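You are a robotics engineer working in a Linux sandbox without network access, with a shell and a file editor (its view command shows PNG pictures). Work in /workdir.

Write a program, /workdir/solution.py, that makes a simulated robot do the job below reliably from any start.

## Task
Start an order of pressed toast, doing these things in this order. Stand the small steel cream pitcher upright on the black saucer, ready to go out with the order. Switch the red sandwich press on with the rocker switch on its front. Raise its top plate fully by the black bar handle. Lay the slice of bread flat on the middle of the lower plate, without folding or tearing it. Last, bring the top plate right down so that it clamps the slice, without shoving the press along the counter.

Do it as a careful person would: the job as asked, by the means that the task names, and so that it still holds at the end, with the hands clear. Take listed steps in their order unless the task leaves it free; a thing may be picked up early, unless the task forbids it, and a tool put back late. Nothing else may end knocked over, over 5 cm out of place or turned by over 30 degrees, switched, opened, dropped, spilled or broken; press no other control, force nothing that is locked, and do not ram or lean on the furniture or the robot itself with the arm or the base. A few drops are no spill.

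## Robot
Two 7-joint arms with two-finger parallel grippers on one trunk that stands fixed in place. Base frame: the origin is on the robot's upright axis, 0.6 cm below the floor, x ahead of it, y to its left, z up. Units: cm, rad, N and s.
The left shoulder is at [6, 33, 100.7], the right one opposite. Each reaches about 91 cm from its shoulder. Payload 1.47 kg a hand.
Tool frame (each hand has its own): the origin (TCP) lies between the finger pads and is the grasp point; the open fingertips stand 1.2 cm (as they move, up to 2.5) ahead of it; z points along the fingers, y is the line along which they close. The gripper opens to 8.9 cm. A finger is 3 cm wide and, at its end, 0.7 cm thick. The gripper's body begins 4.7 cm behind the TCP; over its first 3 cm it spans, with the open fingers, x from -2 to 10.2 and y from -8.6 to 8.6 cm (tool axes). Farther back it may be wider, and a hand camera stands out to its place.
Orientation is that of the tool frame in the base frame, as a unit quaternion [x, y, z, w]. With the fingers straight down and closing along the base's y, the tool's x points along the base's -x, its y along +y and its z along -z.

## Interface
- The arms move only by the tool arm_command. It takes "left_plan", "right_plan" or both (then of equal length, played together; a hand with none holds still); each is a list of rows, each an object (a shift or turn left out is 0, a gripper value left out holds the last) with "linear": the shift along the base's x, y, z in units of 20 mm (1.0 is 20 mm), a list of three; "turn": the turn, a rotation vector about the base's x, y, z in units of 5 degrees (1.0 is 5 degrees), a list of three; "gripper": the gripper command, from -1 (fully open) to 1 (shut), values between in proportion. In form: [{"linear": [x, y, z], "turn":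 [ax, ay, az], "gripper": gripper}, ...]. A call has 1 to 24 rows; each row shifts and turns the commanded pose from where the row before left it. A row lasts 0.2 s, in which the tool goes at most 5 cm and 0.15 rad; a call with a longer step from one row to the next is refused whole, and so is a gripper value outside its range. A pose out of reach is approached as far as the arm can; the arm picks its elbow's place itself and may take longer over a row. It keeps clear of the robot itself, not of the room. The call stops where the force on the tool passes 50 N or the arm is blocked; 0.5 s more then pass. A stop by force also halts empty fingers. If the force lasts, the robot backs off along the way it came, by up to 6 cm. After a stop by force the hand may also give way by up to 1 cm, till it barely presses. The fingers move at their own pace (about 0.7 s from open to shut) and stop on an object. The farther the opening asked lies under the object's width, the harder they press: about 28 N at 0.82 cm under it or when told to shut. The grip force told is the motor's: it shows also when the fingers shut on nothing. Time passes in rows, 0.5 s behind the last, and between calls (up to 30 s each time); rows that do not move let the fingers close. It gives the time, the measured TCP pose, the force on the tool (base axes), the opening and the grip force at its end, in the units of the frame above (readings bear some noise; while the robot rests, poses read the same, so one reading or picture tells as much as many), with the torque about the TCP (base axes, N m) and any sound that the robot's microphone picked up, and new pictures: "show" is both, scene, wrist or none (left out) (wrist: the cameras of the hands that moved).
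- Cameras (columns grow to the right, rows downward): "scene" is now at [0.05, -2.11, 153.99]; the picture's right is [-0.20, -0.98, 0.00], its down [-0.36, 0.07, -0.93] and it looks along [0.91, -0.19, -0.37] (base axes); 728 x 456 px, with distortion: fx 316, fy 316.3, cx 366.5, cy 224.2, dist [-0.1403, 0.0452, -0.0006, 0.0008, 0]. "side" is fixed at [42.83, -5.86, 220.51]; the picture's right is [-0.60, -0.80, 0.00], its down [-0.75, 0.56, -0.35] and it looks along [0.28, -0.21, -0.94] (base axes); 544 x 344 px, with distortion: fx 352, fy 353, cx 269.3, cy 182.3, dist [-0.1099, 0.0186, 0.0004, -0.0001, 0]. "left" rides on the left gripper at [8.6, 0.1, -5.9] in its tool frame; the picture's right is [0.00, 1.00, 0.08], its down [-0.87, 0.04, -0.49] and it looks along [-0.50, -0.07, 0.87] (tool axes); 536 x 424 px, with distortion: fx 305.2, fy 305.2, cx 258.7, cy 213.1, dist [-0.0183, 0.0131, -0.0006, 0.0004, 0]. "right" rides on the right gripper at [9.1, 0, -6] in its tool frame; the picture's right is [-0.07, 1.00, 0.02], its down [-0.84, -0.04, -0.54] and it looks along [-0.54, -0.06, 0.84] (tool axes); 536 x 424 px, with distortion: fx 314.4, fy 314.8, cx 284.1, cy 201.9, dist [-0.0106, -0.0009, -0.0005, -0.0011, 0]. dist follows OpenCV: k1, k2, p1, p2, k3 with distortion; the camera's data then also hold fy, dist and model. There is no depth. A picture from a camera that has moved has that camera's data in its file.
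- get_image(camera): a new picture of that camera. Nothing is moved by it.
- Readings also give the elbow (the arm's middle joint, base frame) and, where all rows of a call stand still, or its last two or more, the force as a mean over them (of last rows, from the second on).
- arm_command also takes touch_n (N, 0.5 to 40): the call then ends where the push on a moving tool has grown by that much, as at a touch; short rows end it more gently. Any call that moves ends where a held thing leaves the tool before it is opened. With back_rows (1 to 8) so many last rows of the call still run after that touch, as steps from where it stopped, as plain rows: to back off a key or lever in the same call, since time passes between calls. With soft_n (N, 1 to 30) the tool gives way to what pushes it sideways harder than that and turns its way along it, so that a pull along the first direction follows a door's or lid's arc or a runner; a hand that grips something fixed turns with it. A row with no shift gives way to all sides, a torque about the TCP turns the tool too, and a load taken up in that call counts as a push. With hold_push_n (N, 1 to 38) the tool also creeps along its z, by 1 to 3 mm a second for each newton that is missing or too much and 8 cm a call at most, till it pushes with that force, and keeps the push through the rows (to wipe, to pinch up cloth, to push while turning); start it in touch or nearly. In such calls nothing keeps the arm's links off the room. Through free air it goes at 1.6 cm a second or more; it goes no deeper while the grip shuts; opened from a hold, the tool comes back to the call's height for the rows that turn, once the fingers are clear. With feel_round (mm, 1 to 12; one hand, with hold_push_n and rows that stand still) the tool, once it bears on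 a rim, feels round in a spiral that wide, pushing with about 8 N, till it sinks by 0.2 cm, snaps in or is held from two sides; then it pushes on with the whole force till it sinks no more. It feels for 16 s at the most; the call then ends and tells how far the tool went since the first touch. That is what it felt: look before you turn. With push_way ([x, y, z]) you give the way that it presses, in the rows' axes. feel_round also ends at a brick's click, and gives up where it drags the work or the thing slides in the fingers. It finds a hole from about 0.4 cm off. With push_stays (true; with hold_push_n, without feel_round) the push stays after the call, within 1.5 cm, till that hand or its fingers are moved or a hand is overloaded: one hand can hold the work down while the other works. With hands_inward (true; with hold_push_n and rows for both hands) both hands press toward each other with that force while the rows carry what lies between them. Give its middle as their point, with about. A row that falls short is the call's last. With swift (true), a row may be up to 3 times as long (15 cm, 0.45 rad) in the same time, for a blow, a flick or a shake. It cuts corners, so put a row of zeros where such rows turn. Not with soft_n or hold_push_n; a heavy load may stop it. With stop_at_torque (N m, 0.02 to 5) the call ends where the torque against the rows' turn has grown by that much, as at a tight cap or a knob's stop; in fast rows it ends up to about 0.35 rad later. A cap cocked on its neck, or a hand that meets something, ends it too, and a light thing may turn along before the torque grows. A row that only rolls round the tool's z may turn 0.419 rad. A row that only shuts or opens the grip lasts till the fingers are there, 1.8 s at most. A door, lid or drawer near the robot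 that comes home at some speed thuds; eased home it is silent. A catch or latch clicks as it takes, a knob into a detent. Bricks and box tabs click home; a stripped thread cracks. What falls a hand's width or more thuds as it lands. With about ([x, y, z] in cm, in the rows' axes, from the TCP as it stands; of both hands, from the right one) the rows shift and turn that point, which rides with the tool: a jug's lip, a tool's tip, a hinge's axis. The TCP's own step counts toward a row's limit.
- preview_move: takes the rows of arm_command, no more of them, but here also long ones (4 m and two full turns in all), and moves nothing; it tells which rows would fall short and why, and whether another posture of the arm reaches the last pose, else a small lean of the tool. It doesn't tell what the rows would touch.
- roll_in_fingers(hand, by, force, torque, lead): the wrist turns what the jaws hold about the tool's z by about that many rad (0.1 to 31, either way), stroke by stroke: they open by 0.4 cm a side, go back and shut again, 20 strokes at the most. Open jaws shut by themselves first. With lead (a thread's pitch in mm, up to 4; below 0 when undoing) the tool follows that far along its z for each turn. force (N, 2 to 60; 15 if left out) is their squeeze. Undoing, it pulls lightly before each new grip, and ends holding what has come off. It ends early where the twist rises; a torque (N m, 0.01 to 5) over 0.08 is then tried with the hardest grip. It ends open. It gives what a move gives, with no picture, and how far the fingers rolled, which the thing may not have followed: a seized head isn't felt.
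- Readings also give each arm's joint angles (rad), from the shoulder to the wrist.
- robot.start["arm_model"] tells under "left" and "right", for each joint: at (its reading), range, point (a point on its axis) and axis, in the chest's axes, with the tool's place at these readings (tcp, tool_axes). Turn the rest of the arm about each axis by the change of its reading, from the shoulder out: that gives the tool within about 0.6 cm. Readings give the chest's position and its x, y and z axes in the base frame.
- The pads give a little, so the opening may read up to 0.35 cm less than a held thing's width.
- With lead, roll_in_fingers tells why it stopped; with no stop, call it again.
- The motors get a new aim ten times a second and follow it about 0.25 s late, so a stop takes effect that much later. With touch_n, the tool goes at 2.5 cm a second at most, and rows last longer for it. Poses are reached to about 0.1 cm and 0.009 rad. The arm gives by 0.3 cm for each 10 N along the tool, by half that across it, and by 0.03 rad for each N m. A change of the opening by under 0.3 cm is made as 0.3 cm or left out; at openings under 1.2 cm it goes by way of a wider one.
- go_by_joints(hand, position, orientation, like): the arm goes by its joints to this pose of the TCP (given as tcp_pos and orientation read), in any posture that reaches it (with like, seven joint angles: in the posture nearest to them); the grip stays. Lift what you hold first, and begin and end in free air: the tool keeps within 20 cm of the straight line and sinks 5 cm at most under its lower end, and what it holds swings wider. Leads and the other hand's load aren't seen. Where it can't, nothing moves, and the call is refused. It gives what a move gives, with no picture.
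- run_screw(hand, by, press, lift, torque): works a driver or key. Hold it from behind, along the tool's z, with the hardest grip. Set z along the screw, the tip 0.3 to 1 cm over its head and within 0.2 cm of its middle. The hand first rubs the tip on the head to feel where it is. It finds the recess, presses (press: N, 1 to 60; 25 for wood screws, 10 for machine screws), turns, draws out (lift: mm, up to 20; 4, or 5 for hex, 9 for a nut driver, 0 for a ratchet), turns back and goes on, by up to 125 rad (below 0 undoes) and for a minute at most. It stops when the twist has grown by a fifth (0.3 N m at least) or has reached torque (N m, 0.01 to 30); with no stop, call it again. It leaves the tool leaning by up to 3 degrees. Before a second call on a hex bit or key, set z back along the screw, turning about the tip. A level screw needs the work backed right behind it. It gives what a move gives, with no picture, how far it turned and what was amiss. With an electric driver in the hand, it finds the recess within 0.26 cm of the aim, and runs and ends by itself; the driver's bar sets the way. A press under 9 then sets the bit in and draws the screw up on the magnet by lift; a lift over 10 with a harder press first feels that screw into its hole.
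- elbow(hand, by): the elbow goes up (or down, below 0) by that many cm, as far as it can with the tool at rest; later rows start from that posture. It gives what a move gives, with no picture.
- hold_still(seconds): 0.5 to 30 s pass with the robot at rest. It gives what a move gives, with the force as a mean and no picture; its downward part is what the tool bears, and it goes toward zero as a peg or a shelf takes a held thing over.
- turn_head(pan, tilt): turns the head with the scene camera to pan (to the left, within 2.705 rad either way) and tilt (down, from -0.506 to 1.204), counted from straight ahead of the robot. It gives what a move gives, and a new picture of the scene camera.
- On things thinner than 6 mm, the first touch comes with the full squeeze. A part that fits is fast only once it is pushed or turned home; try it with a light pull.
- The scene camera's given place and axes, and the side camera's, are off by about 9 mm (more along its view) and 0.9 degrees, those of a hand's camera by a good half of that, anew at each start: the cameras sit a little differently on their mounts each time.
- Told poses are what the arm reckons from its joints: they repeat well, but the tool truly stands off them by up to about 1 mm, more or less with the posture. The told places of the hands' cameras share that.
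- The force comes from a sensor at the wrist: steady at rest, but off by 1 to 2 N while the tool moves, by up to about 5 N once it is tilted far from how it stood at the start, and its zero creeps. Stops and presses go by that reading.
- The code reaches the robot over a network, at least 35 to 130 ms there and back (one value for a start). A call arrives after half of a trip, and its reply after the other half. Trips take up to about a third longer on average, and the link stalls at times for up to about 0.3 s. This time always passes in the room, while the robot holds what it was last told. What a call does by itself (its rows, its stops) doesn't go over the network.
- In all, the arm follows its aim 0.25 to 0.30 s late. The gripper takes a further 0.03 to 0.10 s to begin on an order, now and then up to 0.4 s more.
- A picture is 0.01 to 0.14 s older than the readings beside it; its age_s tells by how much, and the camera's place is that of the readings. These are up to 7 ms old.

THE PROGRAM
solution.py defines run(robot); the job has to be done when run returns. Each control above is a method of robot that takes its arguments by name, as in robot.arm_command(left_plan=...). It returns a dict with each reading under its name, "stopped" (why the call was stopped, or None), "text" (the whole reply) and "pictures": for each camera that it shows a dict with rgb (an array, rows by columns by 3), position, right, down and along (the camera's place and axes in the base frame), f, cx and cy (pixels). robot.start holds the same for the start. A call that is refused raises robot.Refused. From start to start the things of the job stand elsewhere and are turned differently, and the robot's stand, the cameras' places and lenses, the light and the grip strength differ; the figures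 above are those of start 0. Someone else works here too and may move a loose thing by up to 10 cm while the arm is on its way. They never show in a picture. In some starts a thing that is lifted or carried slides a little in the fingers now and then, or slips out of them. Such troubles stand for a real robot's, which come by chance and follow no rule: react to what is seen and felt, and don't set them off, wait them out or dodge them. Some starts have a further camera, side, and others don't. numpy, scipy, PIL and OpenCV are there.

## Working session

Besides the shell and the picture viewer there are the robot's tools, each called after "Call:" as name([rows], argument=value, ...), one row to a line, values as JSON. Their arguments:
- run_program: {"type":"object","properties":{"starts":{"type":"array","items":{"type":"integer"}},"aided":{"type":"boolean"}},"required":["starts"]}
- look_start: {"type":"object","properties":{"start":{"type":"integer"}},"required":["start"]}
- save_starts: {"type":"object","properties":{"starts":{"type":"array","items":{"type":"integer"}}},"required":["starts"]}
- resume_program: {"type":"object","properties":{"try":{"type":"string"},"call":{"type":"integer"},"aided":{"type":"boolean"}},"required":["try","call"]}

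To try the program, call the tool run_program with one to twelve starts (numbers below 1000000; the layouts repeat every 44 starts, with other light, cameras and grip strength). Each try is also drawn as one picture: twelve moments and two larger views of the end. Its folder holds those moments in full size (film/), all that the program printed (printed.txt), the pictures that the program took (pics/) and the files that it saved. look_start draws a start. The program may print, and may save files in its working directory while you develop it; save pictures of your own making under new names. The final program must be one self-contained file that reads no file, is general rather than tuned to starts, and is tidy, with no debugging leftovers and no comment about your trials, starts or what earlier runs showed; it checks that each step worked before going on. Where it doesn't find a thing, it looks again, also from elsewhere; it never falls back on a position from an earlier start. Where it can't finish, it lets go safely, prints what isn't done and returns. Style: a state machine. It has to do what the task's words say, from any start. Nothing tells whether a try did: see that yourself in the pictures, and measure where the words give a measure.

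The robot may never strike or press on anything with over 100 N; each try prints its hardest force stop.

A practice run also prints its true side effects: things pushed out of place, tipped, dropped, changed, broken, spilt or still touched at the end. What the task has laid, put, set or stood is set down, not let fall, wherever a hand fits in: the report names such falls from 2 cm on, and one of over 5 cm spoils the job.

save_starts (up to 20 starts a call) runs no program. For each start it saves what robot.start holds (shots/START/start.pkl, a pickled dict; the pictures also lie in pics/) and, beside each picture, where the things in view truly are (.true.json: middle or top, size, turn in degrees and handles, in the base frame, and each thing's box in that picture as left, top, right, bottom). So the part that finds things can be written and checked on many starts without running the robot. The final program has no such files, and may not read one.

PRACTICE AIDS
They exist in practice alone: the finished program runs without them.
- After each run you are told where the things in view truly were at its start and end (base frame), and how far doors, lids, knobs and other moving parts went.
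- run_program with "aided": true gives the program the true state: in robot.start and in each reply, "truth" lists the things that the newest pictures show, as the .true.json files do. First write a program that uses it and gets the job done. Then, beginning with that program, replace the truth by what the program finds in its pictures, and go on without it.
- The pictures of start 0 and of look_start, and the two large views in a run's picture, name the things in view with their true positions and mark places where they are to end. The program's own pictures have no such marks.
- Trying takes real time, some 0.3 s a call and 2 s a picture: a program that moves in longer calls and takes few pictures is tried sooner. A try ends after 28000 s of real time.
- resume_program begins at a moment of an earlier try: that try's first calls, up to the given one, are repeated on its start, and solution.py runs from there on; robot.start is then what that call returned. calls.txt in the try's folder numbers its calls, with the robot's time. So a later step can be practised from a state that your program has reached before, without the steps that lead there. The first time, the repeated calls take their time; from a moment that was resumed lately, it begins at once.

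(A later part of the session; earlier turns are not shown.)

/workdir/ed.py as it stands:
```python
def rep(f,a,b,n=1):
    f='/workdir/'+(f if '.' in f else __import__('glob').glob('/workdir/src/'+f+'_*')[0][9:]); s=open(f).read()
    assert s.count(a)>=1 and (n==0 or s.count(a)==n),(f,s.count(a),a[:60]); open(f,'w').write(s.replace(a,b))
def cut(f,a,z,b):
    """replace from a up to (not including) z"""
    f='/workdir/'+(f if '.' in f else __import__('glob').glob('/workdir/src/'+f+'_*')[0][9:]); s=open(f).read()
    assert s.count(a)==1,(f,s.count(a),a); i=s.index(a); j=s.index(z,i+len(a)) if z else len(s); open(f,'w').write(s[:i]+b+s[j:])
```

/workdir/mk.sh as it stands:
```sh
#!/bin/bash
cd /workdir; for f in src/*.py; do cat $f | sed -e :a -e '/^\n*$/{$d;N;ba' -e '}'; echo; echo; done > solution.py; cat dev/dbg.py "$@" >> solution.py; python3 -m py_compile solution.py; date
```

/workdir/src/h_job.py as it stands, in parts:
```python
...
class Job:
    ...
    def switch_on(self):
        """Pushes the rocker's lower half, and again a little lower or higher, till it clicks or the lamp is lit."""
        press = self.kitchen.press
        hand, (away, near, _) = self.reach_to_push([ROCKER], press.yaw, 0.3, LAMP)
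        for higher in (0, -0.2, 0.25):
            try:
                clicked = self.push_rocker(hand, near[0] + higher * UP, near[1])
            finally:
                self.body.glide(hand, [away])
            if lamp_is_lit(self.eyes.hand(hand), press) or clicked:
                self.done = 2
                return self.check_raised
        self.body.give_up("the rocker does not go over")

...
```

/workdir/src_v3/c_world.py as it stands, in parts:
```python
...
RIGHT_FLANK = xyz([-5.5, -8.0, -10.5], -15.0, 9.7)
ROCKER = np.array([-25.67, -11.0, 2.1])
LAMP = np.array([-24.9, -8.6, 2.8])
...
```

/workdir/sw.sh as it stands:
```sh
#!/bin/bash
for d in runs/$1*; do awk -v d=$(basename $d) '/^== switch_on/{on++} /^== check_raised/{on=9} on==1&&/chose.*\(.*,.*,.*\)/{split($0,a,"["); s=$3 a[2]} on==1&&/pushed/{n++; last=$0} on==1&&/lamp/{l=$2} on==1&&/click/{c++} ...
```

```bash
cd /workdir && python3 - <<'E'
from ed import *
rep('c','ROCKER = np.array([-25.67, -11.0, 2.1])','ROCKER = np.array([-25.67, -11.0, 2.27])')
rep('h','for higher in (0, -0.2, 0.25):','for higher in (0, 0.2, -0.2):')
rep('h','and again a little lower or higher,','and again a little higher or lower,')
E
./mk.sh
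```

```text
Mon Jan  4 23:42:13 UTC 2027
```

Call:
run_program(starts=[182,358,119,75,156,163,221,224,359,105], aided=true)

```text
start 182: the program ran to its end; ended at 338 s after 177 calls; force stops 0; side effects: none; picture: runs/061_start182/film.png
truly, at the start (base frame, cm): cream pitcher middle [57.0, 18.0, 95.2], turned 91.0 degrees; saucer middle [45.0, 35.7, 91.8], turned -95.0 degrees; sandwich press switch middle [42.3, -20.5, 93.7], turned to -7.0 degrees (shut -7.0, open 7.0); sandwich press plate middle [52.5, -8.4, 100.1], turned to -0.0 degrees (shut 0.0, open 100.0); slice of bread middle [39.3, 16.9, 91.4]; sugar pourer middle [29.1, -55.3, 140.9], turned -150.0 degrees; sugar pourer middle [20.2, -55.8, 140.9], turned -169.0 degrees; oat ring knob middle [64.8, -30.7, 117.2], turned to 0.0 degrees (shut 0.0, open 300.0); soup kettle lid middle [75.8, 29.2, 123.2], turned -54.0 degrees; sugar pourer lid middle [29.1, -55.2, 147.0], turned to -0.0 degrees (shut 0.0, open 100.0); bowl middle [49.4, -38.1, 93.1], turned -138.0 degrees; sugar pourer lid middle [20.2, -55.7, 147.0], turned to -0.0 degrees (shut 0.0, open 100.0); soup kettle heat dial middle [61.7, 18.9, 95.9], turned to 210.0 degrees (shut 210.0, open 0.0); sugar pourer middle [11.7, -56.5, 140.9], turned 149.0 degrees; berry bin lid middle [13.0, -64.3, 117.2], turned to -0.0 degrees (shut 0.0, open 85.0); corn flake knob middle [66.2, -50.7, 117.2], turned to 0.0 degrees (shut 0.0, open 300.0)
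truly, at the end (base frame, cm): cream pitcher middle [45.6, 37.2, 96.1], turned 89.0 degrees; saucer middle [45.0, 35.7, 91.8], turned -95.0 degrees; sandwich press plate middle [52.7, -7.1, 100.5], turned to 1.7 degrees (shut 0.0, open 100.0); slice of bread middle [52.7, -7.1, 97.3]; oatmeal box middle [76.5, 2.7, 156.0], turned -86.0 degrees; oatmeal box middle [75.7, 13.2, 156.0], turned -86.0 degrees; rice puffs box middle [75.0, 23.6, 156.0], turned -86.0 degrees; rice puffs box middle [74.2, 34.1, 156.0], turned -86.0 degrees; oat ring hopper lid middle [76.3, -29.9, 152.5], turned 94.0 degrees
truly, parts that move: sandwich press switch turns from -7 (shut) to 7 (open) degrees: -7 at the start, -7 to 7 on the way, 7 at the end; sandwich press plate turns from 0 (shut) to 100 (open) degrees: -0 at the start, -0 to 100 on the way, 1.7 at the end; oat ring knob turns from 0 (shut) to 300 (open) degrees: 0 at the start, 0 to 0 on the way, 0 at the end; sugar pourer lid turns from 0 (shut) to 100 (open) degrees: -0 at the start, -0 to -0 on the way, -0 at the end; sugar pourer lid turns from 0 (shut) to 100 (open) degrees: -0 at the start, -0 to -0 on the way, -0 at the end; soup kettle heat dial turns from 210 (shut) to 0 (open) degrees: 210 at the start, 210 to 210 on the way, 210 at the end; berry bin lid turns from 0 (shut) to 85 (open) degrees: -0 at the start, -0 to -0 on the way, -0 at the end; corn flake knob turns from 0 (shut) to 300 (open) degrees: 0 at the start, 0 to 0 on the way, 0 at the end
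Done: the pitcher is on the saucer, and the press is on and shut on the slice.

start 358: the program ran to its end; ended at 340 s after 181 calls; force stops 0; side effects: none; picture: runs/061_start358/film.png
truly, at the start (base frame, cm): cream pitcher middle [57.0, 18.0, 95.2], turned 91.0 degrees; saucer middle [45.0, 35.7, 91.8], turned -95.0 degrees; sandwich press switch middle [42.3, -20.5, 93.7], turned to -7.0 degrees (shut -7.0, open 7.0); sandwich press plate middle [52.5, -8.4, 100.1], turned to -0.0 degrees (shut 0.0, open 100.0); slice of bread middle [39.3, 16.9, 91.4]; sugar pourer middle [29.1, -55.3, 140.9], turned -150.0 degrees; sugar pourer middle [20.2, -55.8, 140.9], turned -169.0 degrees; grape bin lid middle [24.2, -63.5, 117.2], turned to -0.0 degrees (shut 0.0, open 85.0); oat ring knob middle [64.8, -30.7, 117.2], turned to 0.0 degrees (shut 0.0, open 300.0); soup kettle lid middle [75.8, 29.2, 123.2], turned -54.0 degrees; sugar pourer lid middle [29.1, -55.2, 147.0], turned to -0.0 degrees (shut 0.0, open 100.0); bowl middle [49.4, -38.1, 93.1], turned -138.0 degrees; soup kettle heat dial middle [61.7, 18.9, 95.9], turned to 210.0 degrees (shut 210.0, open 0.0); sugar pourer middle [11.7, -56.5, 140.9], turned 149.0 degrees; berry bin lid middle [13.0, -64.3, 117.2], turned to -0.0 degrees (shut 0.0, open 85.0); grape jelly portion middle [25.9, -68.2, 110.6], turned 179.0 degrees
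truly, at the end (base frame, cm): cream pitcher middle [45.1, 37.1, 96.1], turned 86.0 degrees; saucer middle [45.0, 35.7, 91.8], turned -94.0 degrees; sandwich press plate middle [52.6, -7.0, 100.4], turned to 1.7 degrees (shut 0.0, open 100.0); slice of bread middle [52.2, -7.1, 97.2]; oatmeal box middle [76.5, 2.7, 156.0], turned -86.0 degrees; oatmeal box middle [75.7, 13.2, 156.0], turned -86.0 degrees; rice puffs box middle [75.0, 23.6, 156.0], turned -86.0 degrees; rice puffs box middle [74.2, 34.1, 156.0], turned -86.0 degrees; oat ring hopper lid middle [76.3, -29.9, 152.5], turned 94.0 degrees
truly, parts that move: sandwich press switch turns from -7 (shut) to 7 (open) degrees: -7 at the start, -7 to 7 on the way, 7 at the end; sandwich press plate turns from 0 (shut) to 100 (open) degrees: -0 at the start, -0 to 100 on the way, 1.7 at the end; grape bin lid turns from 0 (shut) to 85 (open) degrees: -0 at the start, -0 to -0 on the way, -0 at the end; oat ring knob turns from 0 (shut) to 300 (open) degrees: 0 at the start, 0 to 0 on the way, 0 at the end; sugar pourer lid turns from 0 (shut) to 100 (open) degrees: -0 at the start, -0 to -0 on the way, -0 at the end; soup kettle heat dial turns from 210 (shut) to 0 (open) degrees: 210 at the start, 210 to 210 on the way, 210 at the end; berry bin lid turns from 0 (shut) to 85 (open) degrees: -0 at the start, -0 to -0 on the way, -0 at the end; corn flake knob turns from 0 (shut) to 300 (open) degrees: 0 at the start, 0 to 0 on the way, 0 at the end
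Done: the pitcher is on the saucer, and the press is on and shut on the slice.

start 119: the program ran to its end; ended at 275 s after 142 calls; force stops 0; side effects: none; picture: runs/061_start119/film.png
truly, at the start (base frame, cm): cream pitcher middle [71.0, 14.4, 95.5], turned 99.0 degrees; saucer middle [51.3, 32.0, 92.0], turned 99.0 degrees; sandwich press switch middle [49.7, -22.7, 93.7], turned to -7.0 degrees (shut -7.0, open 7.0); sandwich press plate middle [60.2, -10.9, 100.3], turned to -0.0 degrees (shut 0.0, open 100.0); slice of bread middle [50.0, 13.4, 91.6]; sugar pourer middle [32.5, -56.6, 141.1], turned -158.0 degrees; sugar pourer middle [23.6, -55.8, 141.1], turned -177.0 degrees; grape bin lid middle [26.5, -64.0, 117.5], turned to -0.0 degrees (shut 0.0, open 85.0); sugar pourer middle [15.1, -55.4, 141.1], turned 141.0 degrees; sugar pourer lid middle [32.5, -56.6, 147.1], turned to -0.0 degrees (shut 0.0, open 100.0); bowl middle [47.3, -39.6, 93.3], turned 127.0 degrees; sugar pourer lid middle [23.6, -55.7, 147.1], turned to -0.0 degrees (shut 0.0, open 100.0); sugar pourer middle [6.0, -54.7, 141.1], turned 171.0 degrees; oat ring knob middle [71.3, -37.3, 117.5], turned to 0.0 degrees (shut 0.0, open 300.0); orange bin lid middle [4.1, -62.5, 117.5], turned to -0.0 degrees (shut 0.0, open 85.0); sugar pourer lid middle [6.0, -54.6, 147.1], turned to -0.0 degrees (shut 0.0, open 100.0)
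truly, at the end (base frame, cm): cream pitcher middle [50.8, 33.8, 96.4], turned 100.0 degrees; saucer middle [51.3, 32.0, 92.0], turned 99.0 degrees; sandwich press plate middle [60.3, -10.9, 100.7], turned to 1.8 degrees (shut 0.0, open 100.0); slice of bread middle [60.3, -10.3, 97.4]; oat ring knob middle [71.3, -37.3, 117.5], turned to 0.0 degrees (shut 0.0, open 300.0); sugar pourer middle [32.5, -56.6, 141.1], turned -158.0 degrees; sugar pourer lid middle [32.5, -56.6, 147.1], turned to -0.0 degrees (shut 0.0, open 100.0); corn flake knob middle [69.9, -57.3, 117.5], turned to 0.0 degrees (shut 0.0, open 300.0); sugar pourer middle [23.6, -55.8, 141.1], turned -177.0 degrees; sugar pourer lid middle [23.6, -55.7, 147.1], turned to -0.0 degrees (shut 0.0, open 100.0); sugar pourer middle [15.1, -55.4, 141.1], turned 141.0 degrees; grape bin lid middle [26.5, -64.0, 117.5], turned to -0.0 degrees (shut 0.0, open 85.0)
truly, parts that move: sandwich press switch turns from -7 (shut) to 7 (open) degrees: -7 at the start, -7 to 7 on the way, 7 at the end; sandwich press plate turns from 0 (shut) to 100 (open) degrees: -0 at the start, -0 to 100 on the way, 1.8 at the end; grape bin lid turns from 0 (shut) to 85 (open) degrees: -0 at the start, -0 to -0 on the way, -0 at the end; sugar pourer lid turns from 0 (shut) to 100 (open) degrees: -0 at the start, -0 to -0 on the way, -0 at the end; sugar pourer lid turns from 0 (shut) to 100 (open) degrees: -0 at the start, -0 to -0 on the way, -0 at the end; oat ring knob turns from 0 (shut) to 300 (open) degrees: 0 at the start, 0 to 0 on the way, 0 at the end; orange bin lid turns from 0 (shut) to 85 (open) degrees: -0 at the start, -0 to -0 on the way, -0 at the end; sugar pourer lid turns from 0 (shut) to 100 (open)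 degrees: -0 at the start, -0 to -0 on the way, -0 at the end
Done: the pitcher is on the saucer, and the press is on and shut on the slice.

start 75: the program ran to its end; ended at 291 s after 145 calls; force stops 0; side effects: none; picture: runs/061_start75/film.png
truly, at the start (base frame, cm): cream pitcher middle [71.0, 14.4, 95.5], turned 99.0 degrees; saucer middle [51.3, 32.0, 92.0], turned 99.0 degrees; sandwich press switch middle [49.7, -22.7, 93.7], turned to -7.0 degrees (shut -7.0, open 7.0); sandwich press plate middle [60.2, -10.9, 100.3], turned to -0.0 degrees (shut 0.0, open 100.0); slice of bread middle [50.0, 13.4, 91.6]; sugar pourer middle [32.5, -56.6, 141.1], turned -158.0 degrees; sugar pourer middle [23.6, -55.8, 141.1], turned -177.0 degrees; grape bin lid middle [26.5, -64.0, 117.5], turned to -0.0 degrees (shut 0.0, open 85.0); sugar pourer middle [15.1, -55.4, 141.1], turned 141.0 degrees; sugar pourer lid middle [32.5, -56.6, 147.1], turned to -0.0 degrees (shut 0.0, open 100.0); bowl middle [47.3, -39.6, 93.3], turned 127.0 degrees; sugar pourer lid middle [23.6, -55.7, 147.1], turned to -0.0 degrees (shut 0.0, open 100.0); berry bin lid middle [15.3, -63.3, 117.5], turned to -0.0 degrees (shut 0.0, open 85.0); sugar pourer middle [6.0, -54.7, 141.1], turned 171.0 degrees; oat ring knob middle [71.3, -37.3, 117.5], turned to 0.0 degrees (shut 0.0, open 300.0); orange bin lid middle [4.1, -62.5, 117.5], turned to -0.0 degrees (shut 0.0, open 85.0)
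truly, at the end (base frame, cm): cream pitcher middle [51.1, 33.8, 96.4], turned 99.0 degrees; saucer middle [51.3, 32.0, 92.0], turned 99.0 degrees; sandwich press plate middle [60.3, -10.9, 100.7], turned to 1.8 degrees (shut 0.0, open 100.0); slice of bread middle [60.2, -10.7, 97.4]; oat ring knob middle [71.3, -37.3, 117.5], turned to 0.0 degrees (shut 0.0, open 300.0); corn flake knob middle [69.9, -57.3, 117.5], turned to 0.0 degrees (shut 0.0, open 300.0); sugar pourer middle [32.5, -56.6, 141.1], turned -158.0 degrees; sugar pourer lid middle [32.5, -56.6, 147.1], turned to -0.0 degrees (shut 0.0, open 100.0); rice puffs box middle [89.7, 25.6, 156.5], turned -94.0 degrees; bowl middle [47.3, -39.6, 93.3], turned 127.0 degrees; sugar pourer middle [23.6, -55.8, 141.1], turned -177.0 degrees; rice puffs box middle [89.0, 15.1, 156.5], turned -94.0 degrees; bran flakes box middle [90.5, 36.0, 156.5], turned -94.0 degrees; sugar pourer lid middle [23.6, -55.7, 147.1], turned to -0.0 degrees (shut 0.0, open 100.0); grape bin lid middle [26.5, -64.0, 117.5], turned to -0.0 degrees (shut 0.0, open 85.0); soup kettle lid middle [83.5, 33.8, 123.5], turned -88.0 degrees
truly, parts that move: sandwich press switch turns from -7 (shut) to 7 (open) degrees: -7 at the start, -7 to 7 on the way, 7 at the end; sandwich press plate turns from 0 (shut) to 100 (open) degrees: -0 at the start, -0 to 100 on the way, 1.8 at the end; grape bin lid turns from 0 (shut) to 85 (open) degrees: -0 at the start, -0 to -0 on the way, -0 at the end; sugar pourer lid turns from 0 (shut) to 100 (open) degrees: -0 at the start, -0 to -0 on the way, -0 at the end; sugar pourer lid turns from 0 (shut) to 100 (open) degrees: -0 at the start, -0 to -0 on the way, -0 at the end; berry bin lid turns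 from 0 (shut) to 85 (open) degrees: -0 at the start, -0 to -0 on the way, -0 at the end; oat ring knob turns from 0 (shut) to 300 (open) degrees: 0 at the start, 0 to 0 on the way, 0 at the end; orange bin lid turns from 0 (shut) to 85 (open) degrees: -0 at the start, -0 to -0 on the way, -0 at the end
Done: the pitcher is on the saucer, and the press is on and shut on the slice.

start 156: the program ran to its end; ended at 582 s after 338 calls; force stops 0; side effects: none; picture: runs/061_start156/film.png
truly, at the start (base frame, cm): cream pitcher middle [72.2, -41.4, 96.7], turned 49.0 degrees; saucer middle [79.0, -18.4, 93.3], turned 49.0 degrees; sandwich press plate middle [49.1, -53.4, 101.5], turned to -0.0 degrees (shut 0.0, open 100.0); slice of bread middle [55.8, -27.9, 92.9]
truly, at the end (base frame, cm): cream pitcher middle [80.2, -17.2, 97.6], turned 53.0 degrees; saucer middle [79.0, -18.4, 93.3], turned 49.0 degrees; sandwich press switch middle [34.4, -58.2, 95.0], turned to 7.0 degrees (shut -7.0, open 7.0); sandwich press plate middle [49.6, -53.7, 102.0], turned to 1.8 degrees (shut 0.0, open 100.0); slice of bread middle [49.6, -53.6, 98.7]
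truly, parts that move: sandwich press plate turns from 0 (shut) to 100 (open) degrees: -0 at the start, -0 to 100 on the way, 1.8 at the end; sandwich press switch turns from -7 (shut) to 7 (open) degrees: -7 at the start, -7 to 7 on the way, 7 at the end; soup drawer slides from 0 (shut) to 340 (open) mm: 0 at the start, 0 to 0 on the way, 0 at the end; soup kettle heat dial turns from 210 (shut) to 0 (open) degrees: 210 at the start, 210 to 210 on the way, 210 at the end; waffle drawer slides from 0 (shut) to 340 (open) mm: 40.2 at the start, 40.2 to 40.2 on the way, 40.2 at the end; oat ring knob turns from 0 (shut) to 300 (open) degrees: 0 at the start, 0 to 0 on the way, 0 at the end; corn flake knob turns from 0 (shut) to 300 (open) degrees: 0 at the start, 0 to 0 on the way, 0 at the end; cereal drawer slides from 0 (shut) to 340 (open) mm: 0 at the start, 0 to 0 on the way, 0 at the end
switch_on: the rocker does not go over
switch_on: the rocker does not go over
switch_on: the rocker does not go over
switch_on: the rocker does not go over
switch_on: the rocker does not go over
Done: the pitcher is on the saucer, and the press is on and shut on the slice.

start 163: the program ran to its end; ended at 285 s after 144 calls; force stops 0; side effects: none; picture: runs/061_start163/film.png
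truly, at the start (base frame, cm): cream pitcher middle [71.0, 14.4, 95.5], turned 99.0 degrees; saucer middle [51.3, 32.0, 92.0], turned 99.0 degrees; sandwich press switch middle [49.7, -22.7, 93.7], turned to -7.0 degrees (shut -7.0, open 7.0); sandwich press plate middle [60.2, -10.9, 100.3], turned to -0.0 degrees (shut 0.0, open 100.0); slice of bread middle [50.0, 13.4, 91.6]; sugar pourer middle [32.5, -56.6, 141.1], turned -158.0 degrees; sugar pourer middle [23.6, -55.8, 141.1], turned -177.0 degrees; grape bin lid middle [26.5, -64.0, 117.5], turned to -0.0 degrees (shut 0.0, open 85.0); sugar pourer middle [15.1, -55.4, 141.1], turned 141.0 degrees; sugar pourer lid middle [32.5, -56.6, 147.1], turned to -0.0 degrees (shut 0.0, open 100.0); bowl middle [47.3, -39.6, 93.3], turned 127.0 degrees; sugar pourer lid middle [23.6, -55.7, 147.1], turned to -0.0 degrees (shut 0.0, open 100.0); berry bin lid middle [15.3, -63.3, 117.5], turned to -0.0 degrees (shut 0.0, open 85.0); sugar pourer middle [32.0, -65.8, 141.1], turned 164.0 degrees; sugar pourer lid middle [15.2, -55.3, 147.1], turned to -0.0 degrees (shut 0.0, open 100.0); sugar pourer middle [23.3, -65.4, 141.1], turned -175.0 degrees
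truly, at the end (base frame, cm): cream pitcher middle [50.9, 33.5, 96.4], turned 100.0 degrees; saucer middle [51.3, 32.0, 92.0], turned 99.0 degrees; sandwich press plate middle [60.3, -10.9, 100.7], turned to 1.8 degrees (shut 0.0, open 100.0); slice of bread middle [60.0, -10.9, 97.4]; oat ring knob middle [71.3, -37.3, 117.5], turned to 0.0 degrees (shut 0.0, open 300.0); corn flake knob middle [69.9, -57.3, 117.5], turned to 0.0 degrees (shut 0.0, open 300.0); sugar pourer middle [32.5, -56.6, 141.1], turned -158.0 degrees; oat ring hopper lid middle [82.8, -38.1, 152.8], turned 86.0 degrees; sugar pourer lid middle [32.5, -56.6, 147.1], turned to -0.0 degrees (shut 0.0, open 100.0); rice puffs box middle [89.7, 25.6, 156.5], turned -94.0 degrees; bowl middle [47.3, -39.6, 93.3], turned 127.0 degrees; sugar pourer middle [32.0, -65.8, 141.1], turned 164.0 degrees; sugar pourer middle [23.6, -55.8, 141.1], turned -177.0 degrees; rice puffs box middle [89.0, 15.1, 156.5], turned -94.0 degrees; bran flakes box middle [90.5, 36.0, 156.5], turned -94.0 degrees; sugar pourer lid middle [23.6, -55.7, 147.1], turned to -0.0 degrees (shut 0.0, open 100.0)
truly, parts that move: sandwich press switch turns from -7 (shut) to 7 (open) degrees: -7 at the start, -7 to 7 on the way, 7 at the end; sandwich press plate turns from 0 (shut) to 100 (open) degrees: -0 at the start, -0 to 100 on the way, 1.8 at the end; grape bin lid turns from 0 (shut) to 85 (open) degrees: -0 at the start, -0 to -0 on the way, -0 at the end; sugar pourer lid turns from 0 (shut) to 100 (open) degrees: -0 at the start, -0 to -0 on the way, -0 at the end; sugar pourer lid turns from 0 (shut) to 100 (open) degrees: -0 at the start, -0 to -0 on the way, -0 at the end; berry bin lid turns from 0 (shut) to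 85 (open) degrees: -0 at the start, -0 to -0 on the way, -0 at the end; sugar pourer lid turns from 0 (shut) to 100 (open) degrees: -0 at the start, -0 to -0 on the way, -0 at the end; oat ring knob turns from 0 (shut) to 300 (open) degrees: 0 at the start, 0 to 0 on the way, 0 at the end
Done: the pitcher is on the saucer, and the press is on and shut on the slice.

start 221: the program ran to its end; ended at 278 s after 150 calls; force stops 0; side effects: none; picture: runs/061_start221/film.png
truly, at the start (base frame, cm): cream pitcher middle [75.2, 5.7, 95.0], turned 100.0 degrees; saucer middle [60.6, 30.7, 91.6], turned -6.0 degrees; sandwich press plate middle [65.7, -18.7, 99.8], turned to -0.0 degrees (shut 0.0, open 100.0); slice of bread middle [58.9, 5.2, 91.2]; batter cup middle [58.7, 47.3, 96.0], turned -131.0 degrees
truly, at the end (base frame, cm): cream pitcher middle [60.7, 32.4, 95.9], turned 100.0 degrees; saucer middle [60.6, 30.7, 91.6], turned -6.0 degrees; sandwich press switch middle [54.8, -30.2, 93.3], turned to 7.0 degrees (shut -7.0, open 7.0); sandwich press plate middle [65.7, -18.7, 100.2], turned to 1.8 degrees (shut 0.0, open 100.0); slice of bread middle [65.9, -19.4, 97.0]; bran flakes box middle [91.4, 31.5, 155.6], turned -89.0 degrees; rice puffs box middle [91.6, 21.0, 155.6], turned -89.0 degrees; bran flakes box middle [91.2, 42.0, 155.6], turned -89.0 degrees; rice puffs box middle [91.8, 10.5, 155.6], turned -89.0 degrees
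truly, parts that move: sandwich press plate turns from 0 (shut) to 100 (open) degrees: -0 at the start, -0 to 100 on the way, 1.8 at the end; oat ring knob turns from 0 (shut) to 300 (open) degrees: 0 at the start, 0 to 0 on the way, 0 at the end; sandwich press switch turns from -7 (shut) to 7 (open) degrees: -7 at the start, -7 to 7 on the way, 7 at the end; soup drawer slides from 0 (shut) to 340 (open) mm: 45.4 at the start, 45.4 to 45.4 on the way, 45.4 at the end; soup kettle heat dial turns from 210 (shut) to 0 (open) degrees: 210 at the start, 210 to 210 on the way, 210 at the end; corn flake knob turns from 0 (shut) to 300 (open) degrees: 0 at the start, 0 to 0 on the way, 0 at the end; grape bin lid turns from 0 (shut) to 85 (open) degrees: 11.2 at the start, 11.2 to 11.2 on the way, 11.2 at the end; cereal drawer slides from 0 (shut) to 340 (open) mm: 0 at the start, 0 to 0 on the way, 0 at the end
Done: the pitcher is on the saucer, and the press is on and shut on the slice.

start 224: the program ran to its end; ended at 269 s after 137 calls; force stops 0; side effects: none; picture: runs/061_start224/film.png
truly, at the start (base frame, cm): cream pitcher middle [67.1, -42.7, 96.3], turned 65.0 degrees; saucer middle [67.8, -17.3, 92.8], turned 124.0 degrees; sandwich press plate middle [44.3, -55.9, 101.1], turned to -0.0 degrees (shut 0.0, open 100.0); slice of bread middle [53.6, -33.5, 92.4]
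truly, at the end (base frame, cm): cream pitcher middle [68.7, -15.8, 97.2], turned 65.0 degrees; saucer middle [67.8, -17.3, 92.8], turned 124.0 degrees; sandwich press switch middle [29.1, -60.3, 94.5], turned to 7.0 degrees (shut -7.0, open 7.0); sandwich press plate middle [44.4, -55.9, 101.5], turned to 1.8 degrees (shut 0.0, open 100.0); slice of bread middle [44.3, -56.4, 98.2]
truly, parts that move: sandwich press plate turns from 0 (shut) to 100 (open) degrees: -0 at the start, -0 to 100 on the way, 1.8 at the end; oat ring knob turns from 0 (shut) to 300 (open) degrees: 0 at the start, 0 to 0 on the way, 0 at the end; sandwich press switch turns from -7 (shut) to 7 (open) degrees: -7 at the start, -7 to 7 on the way, 7 at the end; soup drawer slides from 0 (shut) to 340 (open) mm: 51.5 at the start, 51.5 to 51.5 on the way, 51.5 at the end; soup kettle heat dial turns from 210 (shut) to 0 (open) degrees: 210 at the start, 210 to 210 on the way, 210 at the end; waffle drawer slides from 0 (shut) to 340 (open) mm: 59.1 at the start, 59.1 to 59.1 on the way, 59.1 at the end; corn flake knob turns from 0 (shut) to 300 (open) degrees: 0 at the start, 0 to 0 on the way, 0 at the end; sugar pourer lid turns from 0 (shut) to 100 (open) degrees: -0 at the start, -0 to -0 on the way, -0 at the end
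Done: the pitcher is on the saucer, and the press is on and shut on the slice.

start 359: the program ran to its end; ended at 293 s after 144 calls; force stops 0; side effects: none; picture: runs/061_start359/film.png
truly, at the start (base frame, cm): cream pitcher middle [73.3, 15.1, 96.7], turned 74.0 degrees; saucer middle [56.0, 35.9, 93.3], turned -176.0 degrees; sandwich press switch middle [52.4, -24.0, 95.0], turned to -7.0 degrees (shut -7.0, open 7.0); sandwich press plate middle [61.5, -11.1, 101.5], turned to -0.0 degrees (shut 0.0, open 100.0); slice of bread middle [52.8, 16.7, 92.9]; sugar pourer middle [32.9, -55.8, 142.9], turned -159.0 degrees; sugar pourer middle [24.0, -54.8, 142.9], turned -178.0 degrees; grape bin lid middle [26.7, -63.3, 120.8], turned to 15.6 degrees (shut 0.0, open 85.0); grape jelly portion middle [26.9, -61.6, 112.2], turned -2.0 degrees; sugar pourer middle [15.5, -54.1, 142.9], turned 140.0 degrees; berry bin lid middle [15.5, -62.2, 120.3], turned to 11.6 degrees (shut 0.0, open 85.0); bowl middle [52.9, -42.4, 94.6], turned 104.0 degrees; sugar pourer middle [6.4, -53.3, 142.9], turned 169.0 degrees; oat ring knob middle [72.0, -37.2, 118.8], turned to 0.0 degrees (shut 0.0, open 300.0); orange bin lid middle [4.4, -61.0, 118.8], turned to -0.0 degrees (shut 0.0, open 85.0); orange marmalade portion middle [4.5, -59.6, 112.2], turned 176.0 degrees
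truly, at the end (base frame, cm): cream pitcher middle [56.5, 37.5, 97.6], turned 70.0 degrees; saucer middle [56.0, 35.8, 93.3], turned -176.0 degrees; sandwich press plate middle [61.6, -11.1, 102.0], turned to 1.8 degrees (shut 0.0, open 100.0); slice of bread middle [61.5, -11.0, 98.7]; oat ring knob middle [72.0, -37.2, 118.8], turned to 0.0 degrees (shut 0.0, open 300.0); corn flake knob middle [70.2, -57.1, 118.8], turned to 0.0 degrees (shut 0.0, open 300.0); sugar pourer middle [32.9, -55.8, 142.9], turned -159.0 degrees; oat ring hopper lid middle [83.6, -38.2, 154.0], turned 85.0 degrees; bowl middle [52.9, -42.4, 94.6], turned 104.0 degrees; sugar pourer middle [24.0, -54.8, 142.9], turned -178.0 degrees; rice puffs box middle [91.8, 25.3, 157.7], turned -95.0 degrees; grape bin lid middle [26.7, -63.3, 120.8], turned to 15.6 degrees (shut 0.0, open 85.0); rice puffs box middle [90.8, 14.8, 157.7], turned -95.0 degrees; bran flakes box middle [92.7, 35.7, 157.7], turned -95.0 degrees; grape jelly portion middle [26.9, -61.6, 112.2], turned -2.0 degrees; sandwich press middle [63.8, -10.7, 95.6], turned -79.0 degrees
truly, parts that move: sandwich press switch turns from -7 (shut) to 7 (open) degrees: -7 at the start, -7 to 7 on the way, 7 at the end; sandwich press plate turns from 0 (shut) to 100 (open) degrees: -0 at the start, -0 to 100 on the way, 1.8 at the end; grape bin lid turns from 0 (shut) to 85 (open) degrees: 15.6 at the start, 15.6 to 15.6 on the way, 15.6 at the end; berry bin lid turns from 0 (shut) to 85 (open) degrees: 11.6 at the start, 11.6 to 11.6 on the way, 11.6 at the end; oat ring knob turns from 0 (shut) to 300 (open) degrees: 0 at the start, 0 to 0 on the way, 0 at the end; orange bin lid turns from 0 (shut) to 85 (open) degrees: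 -0 at the start, -0 to -0 on the way, -0 at the end; corn flake knob turns from 0 (shut) to 300 (open) degrees: 0 at the start, 0 to 0 on the way, 0 at the end; soup drawer slides from 0 (shut) to 340 (open) mm: 67.6 at the start, 67.6 to 67.6 on the way, 67.6 at the end
Done: the pitcher is on the saucer, and the press is on and shut on the slice.

start 105: the program ran to its end; ended at 273 s after 141 calls; force stops 0; side effects: none; picture: runs/061_start105/film.png
truly, at the start (base frame, cm): cream pitcher middle [72.8, 19.9, 96.8], turned 92.0 degrees; saucer middle [61.0, 42.4, 93.4], turned -163.0 degrees; sandwich press switch middle [50.2, -16.1, 95.1], turned to -7.0 degrees (shut -7.0, open 7.0); sandwich press plate middle [61.0, -4.5, 101.6], turned to -0.0 degrees (shut 0.0, open 100.0); slice of bread middle [59.9, 21.2, 92.9]; sugar pourer middle [25.2, -54.6, 142.8], turned -180.0 degrees; sugar pourer middle [34.0, -55.9, 142.8], turned -161.0 degrees; sugar pourer middle [16.7, -53.7, 142.8], turned 138.0 degrees; sugar pourer lid middle [34.0, -55.8, 149.2], turned to -0.0 degrees (shut 0.0, open 100.0); bowl middle [54.6, -30.8, 94.7], turned 160.0 degrees; sugar pourer middle [7.7, -52.6, 142.8], turned 168.0 degrees; orange bin lid middle [5.4, -60.3, 118.8], turned to -0.0 degrees (shut 0.0, open 85.0); oat ring knob middle [73.7, -38.5, 118.8], turned to 0.0 degrees (shut 0.0, open 300.0); sugar pourer middle [-0.7, -51.5, 142.8], turned 169.0 degrees; orange marmalade portion middle [4.9, -64.3, 112.2], turned 175.0 degrees
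truly, at the end (base frame, cm): cream pitcher middle [60.9, 44.0, 97.7], turned 96.0 degrees; saucer middle [61.0, 42.4, 93.4], turned -163.0 degrees; sandwich press switch middle [50.2, -16.1, 95.0], turned to 7.0 degrees (shut -7.0, open 7.0); sandwich press plate middle [61.1, -4.5, 102.0], turned to 1.8 degrees (shut 0.0, open 100.0); slice of bread middle [61.3, -4.0, 98.7]; second sandwich press plate top [61.6, -4.5, 98.1], turned -87.0 degrees; oat ring knob middle [73.7, -38.5, 118.8], turned to 0.0 degrees (shut 0.0, open 300.0); corn flake knob middle [71.3, -58.4, 118.8], turned to 0.0 degrees (shut 0.0, open 300.0); sugar pourer middle [34.0, -55.9, 142.8], turned -161.0 degrees; sugar pourer lid middle [34.0, -55.8, 149.2], turned to -0.0 degrees (shut 0.0, open 100.0); oat ring hopper lid middle [85.2, -39.9, 154.1], turned 83.0 degrees; bowl middle [54.6, -30.8, 94.7], turned 160.0 degrees; sugar pourer middle [25.2, -54.6, 142.8], turned -180.0 degrees; corn flake hopper lid middle [82.8, -59.8, 154.1], turned 83.0 degrees
truly, parts that move: sandwich press switch turns from -7 (shut) to 7 (open) degrees: -7 at the start, -7 to 7 on the way, 7 at the end; sandwich press plate turns from 0 (shut) to 100 (open) degrees: -0 at the start, -0 to 100 on the way, 1.8 at the end; sugar pourer lid turns from 0 (shut) to 100 (open) degrees: -0 at the start, -0 to -0 on the way, -0 at the end; orange bin lid turns from 0 (shut) to 85 (open) degrees: -0 at the start, -0 to -0 on the way, -0 at the end; oat ring knob turns from 0 (shut) to 300 (open) degrees: 0 at the start, 0 to 0 on the way, 0 at the end; corn flake knob turns from 0 (shut) to 300 (open) degrees: 0 at the start, 0 to 0 on the way, 0 at the end; soup drawer slides from 0 (shut) to 340 (open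) mm: 0 at the start, 0 to 0 on the way, 0 at the end; soup kettle heat dial turns from 210 (shut) to 0 (open) degrees: 210 at the start, 210 to 210 on the way, 210 at the end
Done: the pitcher is on the saucer, and the press is on and shut on the slice.
```

```bash
cd /workdir && ./sw.sh 061
```

```text
061_start105 3 1 223.13931 4.48(-30, 5, 30)] pushed 0.6 [-4.56 0.76 1.7 ] [ 1. -0.05 -0.45]
061_start119 1 1 201.37924 7.67(40, 30, -45)] pushed 0.2 [-3.95 -0.62 1.3 ] [ 1.31 -0.01 -0.07]
061_start156 12 1 4.8894653 8.9(40, 35, -45)] pushed 0.8 [-19.31 -0.6 9.5 ] [ 1.04 -0.1 -0.53]
061_start163 1 1 0.018211365 7.65(40, 35, -45)] pushed 0.2 [-6. 0.3 2.2] [ 1.2 0.03 -0.17]
061_start182 1 1 212.28839 5.51(40, 30, -60)] pushed 0.2 [-1.96 -0.34 0.8 ] [ 1.03 -0.04 -0.12]
061_start221 2 1 199.69289 3.44(30, 20, -45)] pushed 0.4 [-3.67 0.66 1.4 ] [ 1.06 0.03 -0.34]
061_start224 2 1 212.33333 2.64(30, 15, -45)] pushed 0.4 [-2.5 -0.18 3.4 ] [ 1.17 0.01 -0.32]
061_start358 7 1 197.81586 5.59(40, 30, -60)] pushed 0.6 [-4.75 -1.45 3.3 ] [ 1.78 -0.16 -0.64]
061_start359 3 1 205.95866 6.94(0, 35, 120)] pushed 0.6 [-6.25 2.49 3.9 ] [ 1.09 -0.17 -0.26]
061_start75 2 1 183.57669 7.62(40, 30, -45)] pushed 0.4 [-8.98 -0.76 2.3 ] [ 1.35 0. -0.29]
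```

```bash
cd /workdir; ls; ls runs | tail -15; wc -l src/*.py; grep -n "switch_on\|click\|lamp" runs/061_start156/log.txt | head -60
```

```text
X
__pycache__
dev
dry.py
ed.py
fake.py
ff.py
fin.sh
he.py
kf.py
kitchens.pkl
kn.py
last.sh
lg.sh
lib.py
mk.sh
mont.py
pf.py
pics
pm.py
resume.pkl
room.py
runs
shots
show.py
solution.py
src
src_v1
src_v2
src_v3
start0
sv.py
sw.sh
t.py
t10.py
t11.py
t12.py
t13.py
t14.py
t15.py
t2.py
t20.py
t21.py
t22.py
t23.py
t24.py
t25.py
t26.py
t27.py
t28.py
t29.py
t3.py
t30.py
t31.py
t32.py
t33.py
t34.py
t35.py
t36.py
t37.py
t38.py
t39.py
t4.py
t40.py
t41.py
t42.py
t43.py
t5.py
t6.py
t7.py
t8.py
t9.py
tab.py
tb.py
te.py
060_start341
060_start358
060_start365
060_start372
060_start379
061_start105
061_start119
061_start156
061_start163
061_start182
061_start221
061_start224
061_start358
061_start359
061_start75
   88 src/a_geom.py
  103 src/b_arm.py
  127 src/c_world.py
  302 src/d_body.py
  163 src/e_view.py
  221 src/f_find.py
   43 src/g_eyes.py
  765 src/h_job.py
 1812 total
49:== switch_on call 41 t 84.9 real 138
56:    heard: click 54
57:   lamp 32.251762 0.0
63:   lamp 32.388084 0.0
69:   lamp 4.8894653 0.0
70:switch_on: the rocker does not go over
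76:== switch_on call 80 t 146.5 real 232
83:   lamp 4.8829727 0.0
89:   lamp 25.960808 0.0
95:   lamp 17.733177 0.0
96:switch_on: the rocker does not go over
102:== switch_on call 118 t 203.4 real 319
109:   lamp 31.467194 0.0
115:   lamp 5.7955627 0.0
121:   lamp 7.403183 0.0
122:switch_on: the rocker does not go over
128:== switch_on call 154 t 258.1 real 402
135:   lamp 5.823448 0.0
141:   lamp 5.3210144 0.0
147:   lamp 3.4206696 0.0
148:switch_on: the rocker does not go over
154:== switch_on call 194 t 317.8 real 520
161:   lamp 6.7501755 0.0
167:   lamp 6.1908035 0.0
173:   lamp 9.784798 0.0
174:switch_on: the rocker does not go over
180:== switch_on call 232 t 378.4 real 647
187:   lamp 152.41492 0.0
```

```bash
cd /workdir; grep -n "def \|^class \|^[A-Z_]* = " src/h_job.py
```

```text
3:HAND_CAMERA = np.array([8.8, 0.0, -6.0])
4:SHUT_TIPS = np.array([(x, y, lead(0) - 0.1) for x in (-1.4, 1.4) for y in (-0.6, 0.6)])
14:def by_lower_tip(tip, heading, pitch, roll, opening):
20:def letting_go(tip, heading, roll):
28:def by_bar(press, side, low, high, roll, skew, short, angle):
37:def in_sight(eye, target, solids):
42:def apart(a, b):
46:def around(place, far, step):
50:class Job:
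58:    def __init__(self, robot):
67:    def run(self):
87:    def attempt(self, state, otherwise):
98:    def stand_back(self):
103:    def overview(self):
111:    def see_press(self):
121:    def seek(self, name, find, enough):
129:    def look_at(self, target, distance, hands=HANDS):
142:    def miss(self, view, name):
146:    def beside_press(self, depth, along, step):
151:    def find_obstacles(self, view):
159:    def find_saucer(self, view, spots=None):
164:    def find_pitcher(self, view, spots=None):
174:    def find_bread(self, view, spots=None):
182:    def over_plate(self, points):
185:    def find_press_again(self, view, raised):
190:    def find_press_below(self, view):
197:    def measure_press(self, height_known=True):
205:    def see_plate(self):
222:    def survey(self):
240:    def align(self):
259:    def feel_counter(self):
290:    def touch(self, hand, way, far, step=0.17):
299:    def check_pitcher(self):
320:    def pitcher_ways(self):
339:    def move_pitcher(self):
370:    def set_down(self, hand):
377:    def land_on_saucer(self, hand, back):
395:    def check_hold(self, hand, least, most):
399:    def reach_to_push(self, spots, heading, sink=0.0, watched=None):
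420:    def check_press(self):
432:    def shift_press(self):
451:    def switch_on(self):
465:    def push_rocker(self, hand, position, axes):
481:    def check_raised(self):
494:    def raised_bar(self):
497:    def overreach(self, nearer):
502:    def draw_press(self):
511:    def bar_ways(self, end, sides=BAR_SIDES):
528:    def holding_bar(self, end, sides=BAR_SIDES):
541:    def bar_angle(self, hand, grasp):
544:    def swing(self, hand, grasp, end):
560:    def swing_plate(self, end):
574:    def raise_plate(self):
579:    def check_slice(self):
602:    def overhangs(self, bread):
609:    def slide(self, goals, forward):
614:        def poses_for(start, goal, heading, pitch):
642:    def gap_round(self, crust):
647:    def carry_ways(self, bread):
682:    def slide_to_edge(self):
700:    def lay_slice(self):
720:    def pinch(self, hand, poses):
738:    def put_slice_down(self, hand, poses):
747:    def centre_slice(self):
751:    def lower_plate(self):
755:    def check_lowered(self):
764:def run(robot):
```

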